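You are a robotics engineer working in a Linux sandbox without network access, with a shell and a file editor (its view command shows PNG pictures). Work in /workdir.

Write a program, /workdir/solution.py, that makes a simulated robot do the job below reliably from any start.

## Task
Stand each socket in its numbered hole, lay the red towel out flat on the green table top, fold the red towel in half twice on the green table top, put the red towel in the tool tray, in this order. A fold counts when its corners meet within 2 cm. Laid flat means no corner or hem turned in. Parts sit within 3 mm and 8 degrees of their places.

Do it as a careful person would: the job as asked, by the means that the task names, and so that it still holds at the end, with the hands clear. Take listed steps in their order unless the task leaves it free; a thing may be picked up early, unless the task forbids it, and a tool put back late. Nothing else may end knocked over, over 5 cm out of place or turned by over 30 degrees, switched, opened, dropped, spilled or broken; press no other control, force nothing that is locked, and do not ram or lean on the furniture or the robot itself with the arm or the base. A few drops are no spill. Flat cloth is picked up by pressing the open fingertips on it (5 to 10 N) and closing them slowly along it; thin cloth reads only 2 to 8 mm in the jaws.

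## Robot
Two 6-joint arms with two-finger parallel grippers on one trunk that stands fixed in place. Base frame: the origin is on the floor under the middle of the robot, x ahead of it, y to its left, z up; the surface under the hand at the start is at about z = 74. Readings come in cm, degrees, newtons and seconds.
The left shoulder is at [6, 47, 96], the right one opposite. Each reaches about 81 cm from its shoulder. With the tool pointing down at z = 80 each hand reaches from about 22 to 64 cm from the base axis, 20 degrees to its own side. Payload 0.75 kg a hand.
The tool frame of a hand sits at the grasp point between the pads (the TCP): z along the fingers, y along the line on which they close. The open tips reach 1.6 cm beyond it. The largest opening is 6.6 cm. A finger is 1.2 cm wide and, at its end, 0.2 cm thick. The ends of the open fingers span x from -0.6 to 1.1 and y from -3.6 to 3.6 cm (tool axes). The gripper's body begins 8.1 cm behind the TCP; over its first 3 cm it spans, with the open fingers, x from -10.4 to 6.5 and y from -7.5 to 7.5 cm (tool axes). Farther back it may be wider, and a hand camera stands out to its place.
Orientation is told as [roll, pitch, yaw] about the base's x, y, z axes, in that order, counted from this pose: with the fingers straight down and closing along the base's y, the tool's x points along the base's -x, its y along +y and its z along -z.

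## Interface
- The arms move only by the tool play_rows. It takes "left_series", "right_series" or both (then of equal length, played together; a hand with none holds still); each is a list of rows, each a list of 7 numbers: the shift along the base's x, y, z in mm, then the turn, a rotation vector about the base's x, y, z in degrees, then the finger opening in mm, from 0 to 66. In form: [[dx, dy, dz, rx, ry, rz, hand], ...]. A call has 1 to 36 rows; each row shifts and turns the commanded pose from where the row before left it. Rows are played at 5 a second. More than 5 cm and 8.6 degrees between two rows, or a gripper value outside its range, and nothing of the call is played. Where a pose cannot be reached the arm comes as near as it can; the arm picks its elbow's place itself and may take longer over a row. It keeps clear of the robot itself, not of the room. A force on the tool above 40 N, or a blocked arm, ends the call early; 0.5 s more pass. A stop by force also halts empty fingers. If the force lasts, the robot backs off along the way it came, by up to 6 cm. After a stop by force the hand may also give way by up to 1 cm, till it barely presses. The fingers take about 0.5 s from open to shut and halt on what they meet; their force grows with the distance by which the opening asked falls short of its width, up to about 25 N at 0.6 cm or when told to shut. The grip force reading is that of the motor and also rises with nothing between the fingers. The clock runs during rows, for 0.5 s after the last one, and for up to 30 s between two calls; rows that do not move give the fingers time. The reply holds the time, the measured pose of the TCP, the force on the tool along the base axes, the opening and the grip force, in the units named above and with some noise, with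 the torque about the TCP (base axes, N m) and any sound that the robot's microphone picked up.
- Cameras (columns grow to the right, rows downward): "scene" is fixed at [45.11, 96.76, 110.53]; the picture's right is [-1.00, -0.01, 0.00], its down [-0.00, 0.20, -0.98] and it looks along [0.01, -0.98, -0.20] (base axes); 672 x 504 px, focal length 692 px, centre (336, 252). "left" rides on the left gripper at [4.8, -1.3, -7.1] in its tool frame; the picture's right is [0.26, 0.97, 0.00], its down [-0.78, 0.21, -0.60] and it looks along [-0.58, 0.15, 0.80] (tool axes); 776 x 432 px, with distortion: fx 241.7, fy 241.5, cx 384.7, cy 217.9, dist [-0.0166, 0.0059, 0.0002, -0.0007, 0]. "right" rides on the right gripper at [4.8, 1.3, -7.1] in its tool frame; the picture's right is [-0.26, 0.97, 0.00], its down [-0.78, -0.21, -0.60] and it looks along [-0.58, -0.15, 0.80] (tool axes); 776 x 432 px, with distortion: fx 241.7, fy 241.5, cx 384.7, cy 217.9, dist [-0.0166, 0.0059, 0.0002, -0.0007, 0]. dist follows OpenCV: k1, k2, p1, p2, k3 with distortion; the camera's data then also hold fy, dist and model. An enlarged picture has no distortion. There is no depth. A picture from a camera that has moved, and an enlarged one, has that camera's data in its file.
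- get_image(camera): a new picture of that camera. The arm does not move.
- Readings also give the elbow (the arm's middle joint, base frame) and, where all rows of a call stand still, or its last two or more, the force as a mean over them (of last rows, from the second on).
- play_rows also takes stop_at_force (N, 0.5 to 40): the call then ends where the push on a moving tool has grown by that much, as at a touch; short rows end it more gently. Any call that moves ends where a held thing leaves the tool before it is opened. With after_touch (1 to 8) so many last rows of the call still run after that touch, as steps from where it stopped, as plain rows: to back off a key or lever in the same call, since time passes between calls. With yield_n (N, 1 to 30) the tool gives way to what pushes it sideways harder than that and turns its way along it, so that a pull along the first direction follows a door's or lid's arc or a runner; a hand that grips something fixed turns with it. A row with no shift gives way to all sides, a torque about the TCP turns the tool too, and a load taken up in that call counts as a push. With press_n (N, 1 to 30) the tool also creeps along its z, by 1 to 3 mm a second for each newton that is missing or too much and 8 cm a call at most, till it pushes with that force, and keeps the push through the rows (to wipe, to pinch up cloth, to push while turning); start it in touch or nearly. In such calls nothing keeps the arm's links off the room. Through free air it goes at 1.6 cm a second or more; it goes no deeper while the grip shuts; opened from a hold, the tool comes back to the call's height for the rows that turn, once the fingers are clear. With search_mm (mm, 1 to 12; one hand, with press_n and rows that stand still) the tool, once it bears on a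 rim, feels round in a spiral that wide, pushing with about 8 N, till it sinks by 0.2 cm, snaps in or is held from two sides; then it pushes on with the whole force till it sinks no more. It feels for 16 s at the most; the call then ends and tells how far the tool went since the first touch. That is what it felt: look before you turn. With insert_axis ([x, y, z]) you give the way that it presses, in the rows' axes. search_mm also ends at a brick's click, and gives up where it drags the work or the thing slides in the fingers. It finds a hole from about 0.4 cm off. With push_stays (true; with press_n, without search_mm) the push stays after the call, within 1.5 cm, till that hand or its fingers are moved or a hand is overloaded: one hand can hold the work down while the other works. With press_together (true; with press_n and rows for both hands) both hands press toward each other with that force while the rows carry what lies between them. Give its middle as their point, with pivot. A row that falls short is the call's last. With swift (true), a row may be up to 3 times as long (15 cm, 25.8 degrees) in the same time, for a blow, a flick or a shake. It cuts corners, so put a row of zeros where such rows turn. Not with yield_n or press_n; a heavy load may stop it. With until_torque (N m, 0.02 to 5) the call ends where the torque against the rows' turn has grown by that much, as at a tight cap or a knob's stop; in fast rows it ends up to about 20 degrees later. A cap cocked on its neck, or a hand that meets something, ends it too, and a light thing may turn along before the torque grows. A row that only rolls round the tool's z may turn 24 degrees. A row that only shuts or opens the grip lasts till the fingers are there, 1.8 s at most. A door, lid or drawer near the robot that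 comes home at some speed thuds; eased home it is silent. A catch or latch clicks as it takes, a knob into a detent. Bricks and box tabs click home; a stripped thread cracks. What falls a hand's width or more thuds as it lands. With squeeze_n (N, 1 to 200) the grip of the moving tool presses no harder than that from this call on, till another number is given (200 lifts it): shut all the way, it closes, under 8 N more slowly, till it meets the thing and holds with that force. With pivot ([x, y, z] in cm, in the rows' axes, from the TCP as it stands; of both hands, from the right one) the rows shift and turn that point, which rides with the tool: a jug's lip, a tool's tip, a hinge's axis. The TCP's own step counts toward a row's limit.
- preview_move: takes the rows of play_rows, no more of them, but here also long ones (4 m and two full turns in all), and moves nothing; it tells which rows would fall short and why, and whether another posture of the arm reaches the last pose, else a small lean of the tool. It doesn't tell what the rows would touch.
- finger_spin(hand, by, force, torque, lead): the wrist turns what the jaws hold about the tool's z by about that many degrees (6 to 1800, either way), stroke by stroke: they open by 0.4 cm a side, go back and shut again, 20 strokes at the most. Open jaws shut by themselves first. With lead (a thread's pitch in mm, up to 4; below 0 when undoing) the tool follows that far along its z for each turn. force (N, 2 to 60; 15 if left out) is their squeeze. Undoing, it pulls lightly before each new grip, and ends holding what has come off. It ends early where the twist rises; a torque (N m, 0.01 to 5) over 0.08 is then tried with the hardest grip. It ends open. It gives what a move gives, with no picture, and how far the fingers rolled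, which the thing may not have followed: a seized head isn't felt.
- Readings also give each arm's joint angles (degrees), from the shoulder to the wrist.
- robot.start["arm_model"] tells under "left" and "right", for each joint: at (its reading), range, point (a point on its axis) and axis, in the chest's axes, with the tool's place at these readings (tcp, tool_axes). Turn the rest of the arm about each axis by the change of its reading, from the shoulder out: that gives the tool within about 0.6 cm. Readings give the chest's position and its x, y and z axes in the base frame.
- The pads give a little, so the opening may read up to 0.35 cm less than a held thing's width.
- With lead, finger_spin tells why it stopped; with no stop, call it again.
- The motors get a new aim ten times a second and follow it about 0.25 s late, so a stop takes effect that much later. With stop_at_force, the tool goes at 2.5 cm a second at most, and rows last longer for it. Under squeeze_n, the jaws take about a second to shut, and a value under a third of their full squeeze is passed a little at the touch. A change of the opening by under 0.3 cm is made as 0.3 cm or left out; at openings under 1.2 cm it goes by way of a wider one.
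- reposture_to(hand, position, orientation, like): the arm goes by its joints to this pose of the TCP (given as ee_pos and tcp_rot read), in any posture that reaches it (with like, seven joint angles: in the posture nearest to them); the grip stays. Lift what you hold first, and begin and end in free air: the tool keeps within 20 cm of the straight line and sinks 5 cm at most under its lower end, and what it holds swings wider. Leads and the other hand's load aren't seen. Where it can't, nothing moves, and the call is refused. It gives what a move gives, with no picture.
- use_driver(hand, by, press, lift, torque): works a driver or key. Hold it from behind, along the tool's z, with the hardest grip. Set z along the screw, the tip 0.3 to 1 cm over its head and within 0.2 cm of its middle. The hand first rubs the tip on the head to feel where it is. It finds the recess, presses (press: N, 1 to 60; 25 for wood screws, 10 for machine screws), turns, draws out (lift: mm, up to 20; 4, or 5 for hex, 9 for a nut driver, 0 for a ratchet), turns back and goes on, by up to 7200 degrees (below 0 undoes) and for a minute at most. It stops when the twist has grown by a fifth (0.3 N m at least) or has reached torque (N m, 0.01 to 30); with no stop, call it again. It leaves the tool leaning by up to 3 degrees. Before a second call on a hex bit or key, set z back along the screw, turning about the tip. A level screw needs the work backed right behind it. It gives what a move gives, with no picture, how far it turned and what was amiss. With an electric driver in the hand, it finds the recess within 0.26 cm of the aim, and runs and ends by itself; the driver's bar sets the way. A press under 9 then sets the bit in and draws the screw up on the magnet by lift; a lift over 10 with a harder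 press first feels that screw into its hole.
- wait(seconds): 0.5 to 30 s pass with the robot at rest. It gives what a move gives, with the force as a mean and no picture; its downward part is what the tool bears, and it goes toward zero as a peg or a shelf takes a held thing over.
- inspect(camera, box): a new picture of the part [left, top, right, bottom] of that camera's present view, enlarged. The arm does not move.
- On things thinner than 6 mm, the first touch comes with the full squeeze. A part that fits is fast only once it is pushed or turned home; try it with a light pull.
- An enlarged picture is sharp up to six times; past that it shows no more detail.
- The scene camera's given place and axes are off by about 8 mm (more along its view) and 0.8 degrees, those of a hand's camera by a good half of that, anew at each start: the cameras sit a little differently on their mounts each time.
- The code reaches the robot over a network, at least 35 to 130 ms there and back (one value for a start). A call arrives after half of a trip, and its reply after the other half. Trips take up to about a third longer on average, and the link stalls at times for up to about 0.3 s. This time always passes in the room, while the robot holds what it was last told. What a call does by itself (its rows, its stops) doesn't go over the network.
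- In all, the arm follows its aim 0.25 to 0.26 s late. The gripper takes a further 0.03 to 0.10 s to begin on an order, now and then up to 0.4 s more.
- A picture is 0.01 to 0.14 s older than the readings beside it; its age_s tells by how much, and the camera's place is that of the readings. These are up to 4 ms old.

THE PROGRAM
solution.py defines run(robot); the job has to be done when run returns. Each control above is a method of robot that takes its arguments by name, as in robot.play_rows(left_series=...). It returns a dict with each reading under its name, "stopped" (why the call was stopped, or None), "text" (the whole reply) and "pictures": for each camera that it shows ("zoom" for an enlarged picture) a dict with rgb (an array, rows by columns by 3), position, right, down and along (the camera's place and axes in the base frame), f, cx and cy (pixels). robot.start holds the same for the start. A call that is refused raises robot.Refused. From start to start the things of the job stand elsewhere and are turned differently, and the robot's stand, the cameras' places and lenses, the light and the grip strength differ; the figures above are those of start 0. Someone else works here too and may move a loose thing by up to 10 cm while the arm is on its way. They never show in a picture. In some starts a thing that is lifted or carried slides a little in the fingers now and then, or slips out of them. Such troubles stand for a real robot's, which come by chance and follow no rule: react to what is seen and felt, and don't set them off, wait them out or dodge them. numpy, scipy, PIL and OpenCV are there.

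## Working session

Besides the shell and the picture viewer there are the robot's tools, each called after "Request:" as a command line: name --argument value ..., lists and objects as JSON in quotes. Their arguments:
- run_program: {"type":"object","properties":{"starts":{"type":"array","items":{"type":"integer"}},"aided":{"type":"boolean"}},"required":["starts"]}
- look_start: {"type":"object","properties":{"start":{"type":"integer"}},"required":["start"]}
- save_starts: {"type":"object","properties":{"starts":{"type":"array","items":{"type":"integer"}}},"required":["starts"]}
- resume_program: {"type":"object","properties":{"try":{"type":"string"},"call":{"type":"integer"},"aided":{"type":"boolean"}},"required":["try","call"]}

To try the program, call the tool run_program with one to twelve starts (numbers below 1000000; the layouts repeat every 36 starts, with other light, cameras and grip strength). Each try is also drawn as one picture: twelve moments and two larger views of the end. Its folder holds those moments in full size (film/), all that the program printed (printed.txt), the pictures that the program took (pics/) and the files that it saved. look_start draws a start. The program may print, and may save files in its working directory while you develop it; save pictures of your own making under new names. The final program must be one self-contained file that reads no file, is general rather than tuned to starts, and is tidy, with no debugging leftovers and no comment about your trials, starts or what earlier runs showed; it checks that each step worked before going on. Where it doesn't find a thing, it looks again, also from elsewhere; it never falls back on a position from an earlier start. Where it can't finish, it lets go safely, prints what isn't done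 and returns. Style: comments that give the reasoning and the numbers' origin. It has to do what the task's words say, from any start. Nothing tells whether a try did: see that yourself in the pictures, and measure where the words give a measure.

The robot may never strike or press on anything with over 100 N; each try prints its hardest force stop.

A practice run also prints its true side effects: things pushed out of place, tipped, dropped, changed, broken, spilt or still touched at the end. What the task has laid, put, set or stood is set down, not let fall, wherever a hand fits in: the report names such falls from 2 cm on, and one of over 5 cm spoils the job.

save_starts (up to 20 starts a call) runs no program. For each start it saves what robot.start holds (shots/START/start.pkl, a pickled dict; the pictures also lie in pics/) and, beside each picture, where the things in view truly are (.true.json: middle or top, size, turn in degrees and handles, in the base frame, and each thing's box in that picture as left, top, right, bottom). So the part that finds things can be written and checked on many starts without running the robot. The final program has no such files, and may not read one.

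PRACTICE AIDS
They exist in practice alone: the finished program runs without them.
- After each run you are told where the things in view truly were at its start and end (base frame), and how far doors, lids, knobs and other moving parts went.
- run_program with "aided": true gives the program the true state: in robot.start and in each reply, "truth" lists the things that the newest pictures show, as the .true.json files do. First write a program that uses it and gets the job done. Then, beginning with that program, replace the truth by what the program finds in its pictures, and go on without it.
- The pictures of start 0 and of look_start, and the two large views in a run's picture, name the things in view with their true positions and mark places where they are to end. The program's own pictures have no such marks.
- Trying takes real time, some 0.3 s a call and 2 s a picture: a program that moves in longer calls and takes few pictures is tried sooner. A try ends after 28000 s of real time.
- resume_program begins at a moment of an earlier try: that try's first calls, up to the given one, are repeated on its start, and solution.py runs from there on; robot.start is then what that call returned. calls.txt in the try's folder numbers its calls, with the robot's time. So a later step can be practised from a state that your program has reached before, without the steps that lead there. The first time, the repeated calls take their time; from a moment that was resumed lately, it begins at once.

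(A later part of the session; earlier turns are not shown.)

```bash
cd /workdir/dev; ls -la; wc -l p*.py e15.py hooks.py
```

```text
total 723208
drwxr-xr-x 2 agent agent      4096 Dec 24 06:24 .
drwxr-xr-x 8 agent agent      4096 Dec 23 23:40 ..
-rw-r--r-- 1 agent agent      4905 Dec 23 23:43 ba.py
-rw-r--r-- 1 agent agent      3413 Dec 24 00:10 ba2.py
-rw-r--r-- 1 agent agent     95905 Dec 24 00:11 ba_10.pkl
-rw-r--r-- 1 agent agent     95829 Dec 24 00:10 ba_23.pkl
-rwxr-xr-x 1 agent agent       570 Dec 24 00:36 build.sh
-rw-r--r-- 1 agent agent      2076 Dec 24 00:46 devlib.py
-rw-r--r-- 1 agent agent  41975886 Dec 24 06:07 ds.pkl
-rw-r--r-- 1 agent agent       558 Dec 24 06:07 dslib.py
-rw-r--r-- 1 agent agent      1500 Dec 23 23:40 e1.py
-rw-r--r-- 1 agent agent      4804 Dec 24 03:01 e10.py
-rw-r--r-- 1 agent agent      3209 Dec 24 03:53 e11.py
-rw-r--r-- 1 agent agent      3967 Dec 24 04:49 e12.py
-rw-r--r-- 1 agent agent      3915 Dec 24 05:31 e13.py
-rw-r--r-- 1 agent agent       903 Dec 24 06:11 e14.py
-rw-r--r-- 1 agent agent      1397 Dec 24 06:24 e15.py
-rw-r--r-- 1 agent agent      2040 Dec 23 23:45 e2.py
-rw-r--r-- 1 agent agent      1556 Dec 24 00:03 e3.py
-rw-r--r-- 1 agent agent      5075 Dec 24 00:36 e4.py
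-rw-r--r-- 1 agent agent       287 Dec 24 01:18 e5.py
-rw-r--r-- 1 agent agent      1146 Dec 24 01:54 e6.py
-rw-r--r-- 1 agent agent      5666 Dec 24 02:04 e7.py
-rw-r--r-- 1 agent agent      9717 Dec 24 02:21 e8.py
-rw-r--r-- 1 agent agent      2673 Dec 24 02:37 e9.py
-rw-r--r-- 1 agent agent       374 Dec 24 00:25 err_10.pkl
-rw-r--r-- 1 agent agent       374 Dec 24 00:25 err_23.pkl
-rw-r--r-- 1 agent agent      1924 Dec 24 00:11 fit.py
-rw-r--r-- 1 agent agent      2216 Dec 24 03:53 hooks.py
-rw-r--r-- 1 agent agent      2053 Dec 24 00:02 kin.py
-rw-r--r-- 1 agent agent      1698 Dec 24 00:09 lag.py
-rw-r--r-- 1 agent agent      2257 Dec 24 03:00 mkres.py
-rw-r--r-- 1 agent agent      1270 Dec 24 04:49 mock.py
-rw-r--r-- 1 agent agent       914 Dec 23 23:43 mont.py
-rw-r--r-- 1 agent agent     13641 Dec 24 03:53 old_p4_v1.py
-rw-r--r-- 1 agent agent     21972 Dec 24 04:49 old_p4_v2.py
-rw-r--r-- 1 agent agent     23210 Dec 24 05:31 old_p4_v3.py
-rw-r--r-- 1 agent agent     24673 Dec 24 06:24 old_p4_v4.py
-rw-r--r-- 1 agent agent 697554684 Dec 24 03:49 outl.pkl
-rw-r--r-- 1 agent agent     26191 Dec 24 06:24 p1_core.py
-rw-r--r-- 1 agent agent     15507 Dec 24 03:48 p2_vision.py
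-rw-r--r-- 1 agent agent     23051 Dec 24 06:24 p3_sockets.py
-rw-r--r-- 1 agent agent     36242 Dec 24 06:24 p4_towel.py
-rw-r--r-- 1 agent agent    290026 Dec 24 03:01 res.py
-rw-r--r-- 1 agent agent      1442 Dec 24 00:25 t_cal.py
-rw-r--r-- 1 agent agent       529 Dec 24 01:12 t_cal2.py
-rw-r--r-- 1 agent agent      1077 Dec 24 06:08 t_cls.py
-rw-r--r-- 1 agent agent      1239 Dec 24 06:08 t_cls2.py
-rw-r--r-- 1 agent agent      1397 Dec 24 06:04 t_cmp.py
-rw-r--r-- 1 agent agent      1152 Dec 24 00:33 t_col.py
-rw-r--r-- 1 agent agent      1146 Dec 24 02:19 t_cov.py
-rw-r--r-- 1 agent agent       684 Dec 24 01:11 t_creep.py
-rw-r--r-- 1 agent agent       627 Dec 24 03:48 t_data.py
-rw-r--r-- 1 agent agent      1443 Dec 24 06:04 t_ds.py
-rw-r--r-- 1 agent agent       489 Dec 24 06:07 t_ds2.py
-rw-r--r-- 1 agent agent      1200 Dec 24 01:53 t_err.py
-rw-r--r-- 1 agent agent       935 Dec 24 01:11 t_fk.py
-rw-r--r-- 1 agent agent      1188 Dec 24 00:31 t_geo.py
-rw-r--r-- 1 agent agent       876 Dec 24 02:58 t_grip.py
-rw-r--r-- 1 agent agent       858 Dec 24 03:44 t_grip2.py
-rw-r--r-- 1 agent agent       472 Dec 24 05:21 t_hang.py
-rw-r--r-- 1 agent agent      2418 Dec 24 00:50 t_ins.py
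-rw-r--r-- 1 agent agent       799 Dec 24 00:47 t_lag.py
-rw-r--r-- 1 agent agent      1454 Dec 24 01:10 t_lag2.py
-rw-r--r-- 1 agent agent       997 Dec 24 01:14 t_lag3.py
-rw-r--r-- 1 agent agent      1518 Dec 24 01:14 t_lag4.py
-rw-r--r-- 1 agent agent      1368 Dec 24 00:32 t_lay.py
-rw-r--r-- 1 agent agent      1155 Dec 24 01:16 t_lay2.py
-rw-r--r-- 1 agent agent      2289 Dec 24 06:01 t_lev.py
-rw-r--r-- 1 agent agent       842 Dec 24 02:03 t_mask.py
-rw-r--r-- 1 agent agent       979 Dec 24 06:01 t_miss.py
-rw-r--r-- 1 agent agent      1797 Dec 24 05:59 t_out.py
-rw-r--r-- 1 agent agent      1754 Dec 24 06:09 t_pair.py
-rw-r--r-- 1 agent agent      1967 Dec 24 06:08 t_pair2.py
-rw-r--r-- 1 agent agent       819 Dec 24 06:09 t_pair3.py
-rw-r--r-- 1 agent agent       489 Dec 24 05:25 t_pin.py
-rw-r--r-- 1 agent agent      1487 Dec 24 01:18 t_plan.py
-rw-r--r-- 1 agent agent      1369 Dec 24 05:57 t_seq.py
-rw-r--r-- 1 agent agent       209 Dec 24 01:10 t_show.py
-rw-r--r-- 1 agent agent       470 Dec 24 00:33 t_sock.py
-rw-r--r-- 1 agent agent      1008 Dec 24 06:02 t_str.py
-rw-r--r-- 1 agent agent       589 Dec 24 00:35 t_v1.py
-rw-r--r-- 1 agent agent      2761 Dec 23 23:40 x0.py
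-rw-r--r-- 1 agent agent       343 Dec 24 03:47 x1.py
-rw-r--r-- 1 agent agent      2015 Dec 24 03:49 x2.py
-rw-r--r-- 1 agent agent      1428 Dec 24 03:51 x3.py
-rw-r--r-- 1 agent agent       599 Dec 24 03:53 x4.py
-rw-r--r-- 1 agent agent       931 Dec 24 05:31 x5.py
   552 p1_core.py
   304 p2_vision.py
   444 p3_sockets.py
   638 p4_towel.py
    32 e15.py
    48 hooks.py
  2018 total
```

```bash
cd /workdir/dev; cat p1_core.py
```

```text
"""Sockets into their block; then the towel: laid flat, folded twice and put in the tray.

Lengths are in cm in the base frame and angles in radians, unless a name says otherwise.
"""
import itertools

import cv2
import numpy as np
from scipy import ndimage, optimize
from scipy.spatial.transform import Rotation

TABLE = 74.0                  # height of the table top (robot description)
UP = np.array([0.0, 0.0, 1.0])
DEG = np.pi / 180
FULL_OPEN = 6.6               # largest opening of the jaws
TIP = 1.6                     # the fingertips reach this far beyond the TCP


class Trouble(Exception):
    """A step cannot be done; the message says which."""


# ---------------------------------------------------------------------------- geometry

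def turn(vector):
    """Rotation matrix of a rotation vector."""
    return cv2.Rodrigues(np.asarray(vector, float))[0]


def turn_of(matrix):
    """Rotation vector of a rotation matrix."""
    return Rotation.from_matrix(matrix).as_rotvec()


def about_y(angle):
    c, s = np.cos(angle), np.sin(angle)
    return np.array([[c, 0, s], [0, 1, 0], [-s, 0, c]])


def about_z(angle):
    c, s = np.cos(angle), np.sin(angle)
    return np.array([[c, -s, 0], [s, c, 0], [0, 0, 1]])


def hand_axes(heading, tilt=0.0):
    """Tool axes with level jaws, the fingers leaning from straight down by tilt toward heading."""
    return about_z(heading) @ about_y(np.pi - tilt)


def wrap(angle):
    return (angle + np.pi) % (2 * np.pi) - np.pi


def norm(vector):
    return np.linalg.norm(vector, axis=-1)


def unit(vector):
    return vector / np.maximum(norm(vector), 1e-9)[..., None]


def direction(angle):
    return np.array([np.cos(angle), np.sin(angle)])


def bearing(vector):
    return np.arctan2(vector[1], vector[0])


def left_of(vector):
    return np.array([-vector[1], vector[0]])


def at_height(points, z):
    """Points of the plan view (x, y), given the height z."""
    points = np.asarray(points, float)[..., :2]
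    return np.concatenate([points, np.full(points.shape[:-1] + (1,), z)], -1)


def between(a, b, share):
    """The pose that lies this share of the way from pose a to pose b; a pose is (place, axes)."""
    return a[0] + share * (b[0] - a[0]), turn(share * turn_of(b[1] @ a[1].T)) @ a[1]


# ---------------------------------------------------------------------------- arms

# Link lengths and the crank in the upper arm, from the joint points of arm_model.
UPPER_ARM, FOREARM, HAND, CRANK = 30.585, 30.0, 19.97, 11.23 * DEG
MOVING_JOINTS = [0, 1, 3, 4, 5, 6]      # the third of the seven joints that are read is a dummy
# Half the dead band of each joint: a joint that turns back stands still until its aim has moved
# by twice this. Measured by stepping the tool to and fro and comparing aim and reading.
DEAD_BAND = np.array([0.12, 0.5, 0.45, 0.05, 0.12, 0.05]) * DEG
# To lift the arm, the shoulder needs this much more for each cm that the hand is out.
LIFT_BAND = np.array([0, 0.03, 0, 0, 0, 0]) * DEG
# Corners of the hand in the tool's axes, from the robot description: the bases of the fingers,
# the bracket on its back, the camera, and the wrist.
HAND_CORNERS = np.array([[x, side * y, z] for side in (-1, 1) for x, y, z in (
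    (-1.5, 7.0, -8.1), (1.5, 7.0, -8.1), (-1.5, 7.0, -11.1), (1.5, 7.0, -11.1), (-10.4, 2.5, -8.1),
    (-10.4, 2.5, -13.0), (6.5, 3.5, -7.0), (6.5, 3.5, -11.1), (4.0, 4.0, -22.0), (-4.0, 4.0, -22.0))])
# The same parts as balls of 4 cm radius, for keeping the two hands apart.
HAND_BALLS = np.array([[0, 0, -1], [0, 3.5, -9.5], [0, -3.5, -9.5], [-7, 0, -10.5], [3, 0, -9], [0, 0, -15], [0, 0, -20]])


class Arm:
    """Kinematics of one arm. Its joint readings are off by constant angles, and its camera sits
    a little off its given place; calibrate() finds both, and all poses here are true ones."""

    def __init__(self, name, start):
        model = start["arm_model"][name]
        self.name = name
        self.side = 1 if name == "left" else -1
        self.shoulder = np.array(model["point"][1]) + start["chest position"]
        self.range = np.array(model["range"])[MOVING_JOINTS] * DEG
        # The left arm counts its three rolling joints the other way round.
        self.signs = np.array([-self.side, 1, 1, -self.side, 1, -self.side])
        self.read = np.array(model["at"])[MOVING_JOINTS] * DEG * self.signs
        place, axes = self.forward(self.read)
        picture = start["pictures"][name]
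        self.given_mount = (axes.T @ (picture["position"] - place), axes.T @ picture_axes(picture))
        self.balance = colour_balance(picture["rgb"])
        self.errors = np.zeros(12)      # joint offsets, then shift and turn of the camera
        self.lead = np.zeros(6)         # how far each joint's aim is ahead of the joint
        self.asked = FULL_OPEN
        self.opening = start[name + "_opening"]
        self.squeeze = 0.0
        self.force = np.zeros(3)  # dev

    def forward(self, q):
        upper, fore = q[1] + CRANK, q[1] + q[2]
        out = UPPER_ARM * np.sin(upper) + FOREARM * np.sin(fore)
        up = UPPER_ARM * np.cos(upper) + FOREARM * np.cos(fore)
        axes = about_z(q[0]) @ about_y(fore) @ about_z(q[3]) @ about_y(q[4]) @ about_z(q[5])
        wrist = self.shoulder + [out * np.cos(q[0]), out * np.sin(q[0]), up]
        return wrist + HAND * axes[:, 2], axes

    def inverse(self, pose, near=None):
        """Joint angles with the elbow up; a pose out of reach gives a straight elbow."""
        place, axes = pose
        wrist = place - HAND * axes[:, 2] - self.shoulder
        span = norm(wrist)
        bend = np.arccos(np.clip((span ** 2 - UPPER_ARM ** 2 - FOREARM ** 2)
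                                 / (2 * UPPER_ARM * FOREARM), -1, 1))
        upper = (np.arctan2(np.hypot(wrist[0], wrist[1]), wrist[2])
                 - np.arctan2(FOREARM * np.sin(bend), UPPER_ARM + FOREARM * np.cos(bend)))
        waist = bearing(wrist)
        m = (about_z(waist) @ about_y(upper + bend)).T @ axes
        q = np.array([waist, upper - CRANK, bend + CRANK, np.arctan2(m[1, 2], m[0, 2]),
                      np.arccos(np.clip(m[2, 2], -1, 1)), np.arctan2(m[2, 1], -m[2, 0])])
        if near is None:
            return q
        # The wrist has a second, flipped posture; an arm under way stays in the nearer one.
        flipped = q * [1, 1, 1, 1, -1, 1] + [0, 0, 0, np.pi, 0, np.pi]
        return near + min(wrap(q - near), wrap(flipped - near), key=norm)

    def margin(self, pose):
        """The angle by which the joints stay inside their useful ranges at this pose. The elbow
        keeps 14 degrees off straight and the wrist 15, as small steps need large turns there."""
        q = self.inverse(pose) - self.errors[:6]
        low, high = self.range.T.copy()
        low[2], low[4] = CRANK + 14 * DEG, 15 * DEG
        low[3], high[3] = -100 * DEG, 100 * DEG
        return min((q - low).min(), (high - q).min()) - 2 * DEG

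    def pose(self):
        return self.forward(self.read + self.errors[:6])

    def tip(self):
        place, axes = self.pose()
        return place + TIP * axes[:, 2]

    def camera(self, read, errors=None):
        errors = self.errors if errors is None else errors
        place, axes = self.forward(read + errors[:6])
        shift, mount = self.given_mount
        return place + axes @ (shift + errors[6:9]), axes @ turn(errors[9:]) @ mount

    def radial(self, point):
        """The heading from the shoulder to a point."""
        return bearing(np.asarray(point)[:2] - self.shoulder[:2])

    def within_band(self, lead, joints):
        out = norm(self.forward(joints)[0][:2] - self.shoulder[:2])
        return np.clip(lead, -DEAD_BAND - LIFT_BAND * out, DEAD_BAND)

    def take(self, reply, aim=None):
        """Note a reply's readings. aim: the last row's joint angles and their lead."""
        name = self.name
        axes = Rotation.from_euler("xyz", reply[name + "_tcp_rot"], degrees=True).as_matrix()
        coarse = np.array(reply[name + "_joint angles"])[MOVING_JOINTS] * DEG * self.signs
        fine = self.inverse((np.array(reply[name + "_ee_pos"]), axes @ hand_axes(0)), coarse)
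        # The pose is read more finely than the joints, but fixes them badly near a singularity.
        read = fine if np.abs(fine - coarse).max() < 0.4 * DEG else coarse
        joints, lead = aim or (self.read, self.lead)
        # A joint that has followed its aim is at the edge of its band, wherever it came to rest.
        followed = (read - self.read) * np.sign(lead) > 0.15 * DEG
        lead = np.where(followed & (np.abs(lead) >= DEAD_BAND), lead, joints + lead - read)
        if "commanded pose is now the measured one" in (reply.get("stopped") or ""):
            lead = np.zeros(6)
        self.lead, self.read = self.within_band(lead, read), read
        self.opening, self.squeeze = reply[name + "_opening"], reply[name + "_gripper_force"]
        self.force = np.array(reply[name + "_wrist_force"])  # dev

    def rows(self, poses):
        """Rows that lead through these poses, each joint's aim led across its dead band."""
        path = [self.read]
        for pose in poses:
            path.append(self.inverse(pose, path[-1] + self.errors[:6]) - self.errors[:6])
        # A joint is worth leading across its band only where it has a tenth of a degree to go.
        moving = np.ptp(path, axis=0) > 0.1 * DEG
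        lead, rows = self.lead, []
        before = self.forward(self.read + lead)
        for joints, goal in zip(path, path[1:]):
            lead = self.within_band(lead + 20 * moving * (goal - joints), goal)
            after = self.forward(goal + lead)
            rows.append((np.r_[10 * (after[0] - before[0]), turn_of(after[1] @ before[1].T) / DEG], (goal, lead)))
            before = after
        return rows

    def steered(self, point, target, axes):
        """The pose near axes that takes a point of the hand (in the tool's axes) to target with
        the elbow still. In a short way down the elbow hardly turns, so its dead band would show in
        full as a side step; the wrist, with half the band and half the lever, stands in for it."""
        joints = self.read + self.errors[:6]

        def pose(steps):
            return self.forward(joints + np.insert(steps, 2, 0))

        def misfit(steps):
            place, turned = pose(steps)
            return np.r_[(place + turned @ point - target) / 0.01, turn_of(turned @ axes.T) / DEG]

        return pose(optimize.least_squares(misfit, np.zeros(5)).x)

    def dipped(self, pose, depth):
        """The pose that lies depth lower by a turn of the shoulder alone."""
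        return self.forward(self.inverse(pose) + [0, depth / norm(pose[0][:2] - self.shoulder[:2]), 0, 0, 0, 0])

    def by_joints(self, goal):
        """Waypoints to a pose on which every joint turns evenly, so that the wrist is never straight."""
        start = self.pose()
        poses = map(self.forward, np.linspace(self.inverse(start), self.inverse(goal), 5)[1:])
        return [(at_height(place, max(place[2], min(start[0][2], goal[0][2]))), axes) for place, axes in poses]


class Rig:
    """The robot: moves, grips and pictures, all in true poses."""

    def __init__(self, robot):
        self.robot = robot
        self.left, self.right = Arm("left", robot.start), Arm("right", robot.start)
        self.arms = (self.left, self.right)
        self.wall = -np.inf             # y of the wall at the table's right end, once it is seen
        self.front = None               # x of the table's near edge, likewise

    def wall_gap(self, pose):
        return (pose[0] + HAND_CORNERS @ pose[1].T)[:, 1].min() - self.wall

    def fits(self, arm, *poses):
        """How freely an arm takes these poses: its least margin, where a cm beyond the first to
        the wall counts like 5 degrees in a joint. Below zero it cannot take them."""
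        return min(min(arm.margin(pose), (self.wall_gap(pose) - 1) * 5 * DEG) for pose in poses)

    @staticmethod
    def hand_gap(left, right):
        a, b = (place + HAND_BALLS @ axes.T for place, axes in (left, right))
        return norm(a[:, None] - b).min() - 8

    def way(self, start, goal, height):
        """Waypoints that rise to height, cross over, keeping off the wall, and come down."""
        ends = [(at_height(place, max(place[2], height)), axes) for place, axes in (start, goal)]
        across = [between(*ends, share) for share in np.linspace(0, 1, 7)]
        across[1:-1] = [(place + [0, max(0, 1.5 - self.wall_gap((place, axes))), 0], axes) for place, axes in across[1:-1]]
        return across + [goal]

    def travel(self, arm, goal, height=84.0, **options):
        return self.go(arm, *self.way(arm.pose(), goal, height), **options)

    def play(self, rows, openings, **options):
        """Play rows ({arm: [(step, aim), ...]}) with an opening for each; True if none stopped."""
        count = len(next(iter(rows.values())))
        for first in range(0, count, 36):
            part = slice(first, first + 36)
            series = {arm.name + "_series": [[*map(float, step), 10 * float(opening)] for
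                                             (step, _), opening in zip(rows[arm][part], openings[arm][part])]
                      for arm in rows}
            reply = self.robot.play_rows(**series, **options)
            for arm in self.arms:
                arm.take(reply, rows[arm][part][-1][1] if arm in rows else None)
            for arm in rows:
                arm.asked = openings[arm][part][-1]
            if reply["stopped"] or any("out of reach" in key for key in reply):
                return False
        return True

    def move(self, paths, speed=16.0, openings=None, rest=0, **options):
        """Move arms together along their waypoints ({arm: [pose, ...]}, equally many), at up to
        speed (cm/s), easing in and out; then stand for rest rows."""
        paths = {arm: [arm.pose()] + list(path) for arm, path in paths.items()}
        # Legs are timed by the slower hand; 30 degrees a second stays inside a row's limit.
        legs = np.max([[max(norm(b[0] - a[0]) / speed, norm(turn_of(b[1] @ a[1].T)) / (30 * DEG))
                        for a, b in zip(path, path[1:])] for path in paths.values()], axis=0)
        marks = np.r_[0, np.cumsum(legs + 1e-6)]
        count = int(np.ceil(marks[-1] * 5))
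        pace = np.ones(1) if count <= 1 else np.r_[0.5, np.ones(count - 1), 0.35]
        where = np.interp(np.cumsum(pace) / pace.sum() * marks[-1], marks, np.arange(len(marks)))
        where = np.r_[where, np.full(rest, where[-1])]
        legs = np.minimum(where.astype(int), len(marks) - 2)
        rows = {arm: arm.rows([between(path[i], path[i + 1], w - i) for i, w in zip(legs, where)])
                for arm, path in paths.items()}
        rows = within_row_limits(rows)
        count = len(next(iter(rows.values())))
        openings = {arm: [(openings or {}).get(arm, arm.asked)] * count for arm in paths}
        return self.play(rows, openings, **options)

    def go(self, arm, *path, opening=None, **options):
        return self.move({arm: path}, openings=None if opening is None else {arm: opening}, **options)

    def settle(self, goals, within=0.15, tries=3):
        """Correct what friction left of the last move, until each TCP is at its goal."""
        for _ in range(tries):
            off = {arm: [goal] for arm, goal in goals.items() if norm(arm.pose()[0] - goal[0]) > within}
            if not off:
                return True
            self.move(off, speed=5)
        return all(norm(arm.pose()[0] - goal[0]) <= 2 * within for arm, goal in goals.items())

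    def jaws(self, openings, **options):
        """Stand still and take the jaws through these openings ({arm: [cm, ...]})."""
        rows = {arm: [(np.zeros(6), None)] * len(steps) for arm, steps in openings.items()}
        return self.play(rows, openings, **options)

    def unwind(self, arm, pose):
        """If an arm's wrist has flipped over, go to a pose in the usual posture."""
        if abs(arm.read[3]) > 120 * DEG or arm.read[4] < 0:
            joints = arm.inverse(pose) - arm.errors[:6]
            place, axes = arm.forward(joints)
            reply = self.robot.reposture_to(
                hand=arm.name, position=place.tolist(), like=np.insert(joints * arm.signs / DEG, 2, 0).tolist(),
                orientation=Rotation.from_matrix(axes @ hand_axes(0).T).as_euler("xyz", degrees=True).tolist())
            for each in self.arms:
                each.take(reply)

    def look(self, arm):
        return View(self.robot.get_image(camera=arm.name)["pictures"][arm.name], arm)


def within_row_limits(rows):
    """Split the rows that would pass the limit of 5 cm and 8.6 degrees."""
    split = {arm: [] for arm in rows}
    for group in zip(*rows.values()):
        parts = 1 + int(max(max(norm(step[:3]) / 49, norm(step[3:]) / 8.5) for step, _ in group))
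        for arm, (step, aim) in zip(rows, group):
            split[arm] += [(step / parts, aim)] * parts
    return split


# ---------------------------------------------------------------------------- pictures

def picture_axes(picture):
    u, _, vt = np.linalg.svd(np.array([picture["right"], picture["down"], picture["along"]]).T)
    return u @ vt


def hsv(rgb):
    """Hue in degrees (-180 to 180, red at 0), saturation and brightness (0 to 1)."""
    smooth = cv2.GaussianBlur(rgb.astype(np.float32) / 255, (0, 0), 0.7)
    hue, saturation, value = cv2.split(cv2.cvtColor(smooth, cv2.COLOR_RGB2HSV))
    return np.where(hue > 180, hue - 360, hue), saturation, value


def colour_balance(rgb):
    """Gains that undo a camera's colour cast, by giving the table top one fixed green."""
    hue, saturation, value = hsv(rgb)
    table = (hue > 75) & (saturation > 0.2) & (value > 0.15)
    if table.mean() < 0.01:
        return np.ones(3)
    return np.array([0.70, 1.0, 0.76]) / np.median(rgb[table] / np.maximum(rgb[table][:, 1:2], 1), axis=0)


class Plan:
    """A grid over the table, onto which pictures are redrawn as if seen from straight above.
    Rows run along x and columns along y."""

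    def __init__(self, low, high, cell):
        self.low, self.cell = np.array(low, float), cell
        self.points = np.stack(np.meshgrid(np.arange(low[0], high[0], cell),
                                           np.arange(low[1], high[1], cell), indexing="ij"), -1)

    @classmethod
    def around(cls, centre, radius, cell):
        return cls(np.asarray(centre)[:2] - radius, np.asarray(centre)[:2] + radius, cell)

    def place(self, row_column):
        return self.low + self.cell * np.asarray(row_column, float)

    def sample(self, image, points):
        index = (np.asarray(points)[..., :2] - self.low) / self.cell
        return ndimage.map_coordinates(image.astype(np.float32), np.moveaxis(index, -1, 0), order=1)


class View:
    """A hand camera's picture. It keeps the joint readings, so its pose follows the calibration."""

    def __init__(self, picture, arm):
        self.arm, self.rgb, self.opening = arm, picture["rgb"], arm.opening
        self.focal = np.array([picture["f"], picture.get("fy", picture["f"])])
        self.centre = np.array([picture["cx"], picture["cy"]])
        self.dist = np.array(picture.get("dist", np.zeros(5)), float)
        self.read = arm.read

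    def pose(self):
        return self.arm.camera(self.read)

    def pixels(self, points):
        """Where points appear; those behind the camera are put far outside the picture."""
        place, axes = self.pose()
        local = (points - place) @ axes
        depth = np.maximum(local[..., 2], 1e-3)
        x, y = local[..., 0] / depth, local[..., 1] / depth
        r2 = np.minimum(x * x + y * y, 6)
        k1, k2, p1, p2, k3 = self.dist
        gain = 1 + r2 * (k1 + r2 * (k2 + r2 * k3))
        bent = np.stack([x * gain + 2 * p1 * x * y + p2 * (r2 + 2 * x * x),
                         y * gain + 2 * p2 * x * y + p1 * (r2 + 2 * y * y)], -1)
        return np.where(local[..., 2:] > 0.5, bent * self.focal + self.centre, -1e4)

    def sights(self, pixels):
        """Lines of sight through pixels, in the camera's axes, with depth 1."""
        matrix = np.array([[self.focal[0], 0, self.centre[0]], [0, self.focal[1], self.centre[1]], [0, 0, 1]])
        flat = cv2.undistortPoints(np.array(pixels, float).reshape(-1, 1, 2), matrix, self.dist)
        return at_height(flat.reshape(-1, 2), 1.0)

    def from_above(self, plan, z, image=None):
        """The picture (or an image of its size) redrawn on the level z."""
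        pixels = self.pixels(at_height(plan.points, z)).astype(np.float32)
        return cv2.remap(self.rgb if image is None else image, pixels, None, cv2.INTER_LINEAR)

    def sees(self, plan, z, slant):
        """Which points of a plan lie no farther out than slant times the camera's height over z."""
        camera = self.pose()[0]
        return norm(plan.points - camera[:2]) < slant * (camera[2] - z)

    def colours(self):
        return hsv(self.rgb * self.arm.balance)

    def green(self):
        hue, saturation, value = self.colours()
        return ((hue > 75) | (hue < -175)) & (saturation > 0.16) & (value > 0.07)

    def red(self):
        hue, saturation, value = self.colours()
        return (hue > -25) & (hue < 17) & (saturation > 0.35) & (value > 0.06)


def disc(radius):
    size = 2 * int(round(radius)) + 1
    return cv2.getStructuringElement(cv2.MORPH_ELLIPSE, (size, size))


# ---------------------------------------------------------------------------- calibration

def table_marks(view):
    """Stains of the table top in a view: their places, lines of sight and SIFT descriptors."""
    camera = view.pose()[0]
    # Beyond 2.4 times the camera's height (25 degrees above the table) the stains smear.
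    reach = min(2.4 * (camera[2] - TABLE), 50)
    plan = Plan.around(camera, reach, 0.15)
    green = view.from_above(plan, TABLE, view.green().astype(np.uint8))
    green = cv2.morphologyEx(green, cv2.MORPH_CLOSE, disc(3)) & (norm(plan.points - camera[:2]) < reach)
    green = cv2.erode(green, disc(4))
    weight = green.astype(np.float32)
    light = np.log(view.from_above(plan, TABLE)[..., 1].astype(np.float32) + 5)
    # Taking out the local mean takes out shadows and the exposure.
    light -= cv2.blur(light * weight, (35, 35)) / (cv2.blur(weight, (35, 35)) + 1e-3)
    image = np.clip(128 + 400 * light * weight, 0, 255).astype(np.uint8)
    keys, descriptors = cv2.SIFT_create(1200, contrastThreshold=0.02).detectAndCompute(image, green)
    if len(keys) < 12:
        return None
    places = plan.place([key.pt[::-1] for key in keys])
    return places, view.sights(view.pixels(at_height(places, TABLE))), descriptors


def shared_marks(a, b):
    """Lines of sight of up to 60 stains that two views both show."""
    pairs = np.array([(m.queryIdx, m.trainIdx) for m, n in cv2.BFMatcher().knnMatch(a[2], b[2], k=2)
                      if m.distance < 0.8 * n.distance]).reshape(-1, 2)
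    # 6 degrees of error in both views part a stain's two places by less than 14 cm.
    pairs = pairs[norm(a[0][pairs[:, 0]] - b[0][pairs[:, 1]]) < 14]
    if len(pairs) < 12:
        return None
    _, good = cv2.findHomography(a[0][pairs[:, 0]], b[0][pairs[:, 1]], cv2.RANSAC, 0.25)
    if good is None or good.sum() < 12:
        return None
    pairs = pairs[good.ravel() > 0]
    pairs = pairs[np.linspace(0, len(pairs) - 1, min(60, len(pairs))).astype(int)]
    return a[1][pairs[:, 0]], b[1][pairs[:, 1]]


class Calibration:
    """Finds both arms' errors: with the right ones, every stain of the table top lies at one and
    the same place in all pictures that show it."""

    # Expected sizes of the errors, from the robot description: joints, camera shift, camera turn.
    SPREAD = np.tile([3 * DEG] * 6 + [0.6] * 3 + [0.5 * DEG] * 3, 2)

    def __init__(self, rig):
        self.arms, self.views, self.marks, self.links = rig.arms, [], [], []
        self.doubt = np.diag(self.SPREAD ** 2)

    def add(self, view):
        marks = table_marks(view)
        if marks is None:
            return
        for other, known in enumerate(self.marks):
            shared = shared_marks(marks, known)
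            if shared is not None:
                self.links.append((len(self.views), other, *shared))
        self.views.append(view)
        self.marks.append(marks)

    def misfit(self, errors):
        """In pixels, how far each stain seen in one view falls from where the other view has it."""
        own = dict(zip(self.arms, errors.reshape(2, 12)))
        poses = [view.arm.camera(view.read, own[view.arm]) for view in self.views]
        misses = []
        for i, j, a, b in self.links:
            for (p, axes), (q, other_axes), here, there in ((poses[i], poses[j], a, b), (poses[j], poses[i], b, a)):
                rays = here @ axes.T
                local = (p + rays * (TABLE - p[2]) / rays[:, 2:] - q) @ other_axes
                misses.append(local[:, :2] / local[:, 2:] - there[:, :2])
        return np.concatenate(misses) * self.views[0].focal[0]

    def solve(self):
        """Gauss-Newton steps that trust large misses less and less; gives the median miss."""
        if not self.links:
            return np.inf
        errors = np.concatenate([arm.errors for arm in self.arms])
        for _ in range(10):
            miss = self.misfit(errors)
            scale = max(1.0, 2 * np.median(norm(miss)))
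            weight = np.repeat(1 / (1 + (norm(miss) / scale) ** 2), 2)
            slopes = np.array([(self.misfit(errors + step) - miss).ravel() / 1e-3
                               for step in np.diag(1e-3 * self.SPREAD)])
            normal = (slopes * weight) @ slopes.T + np.eye(24)
            step = np.linalg.solve(normal, slopes @ (weight * miss.ravel()) + errors / self.SPREAD)
            errors = errors - step * self.SPREAD
            if np.abs(step).max() < 0.01:
                break
        for arm, own in zip(self.arms, errors.reshape(2, 12)):
            arm.errors = own
        self.doubt = np.linalg.inv(normal) * np.outer(self.SPREAD, self.SPREAD)
        return np.median(norm(self.misfit(errors)))
```

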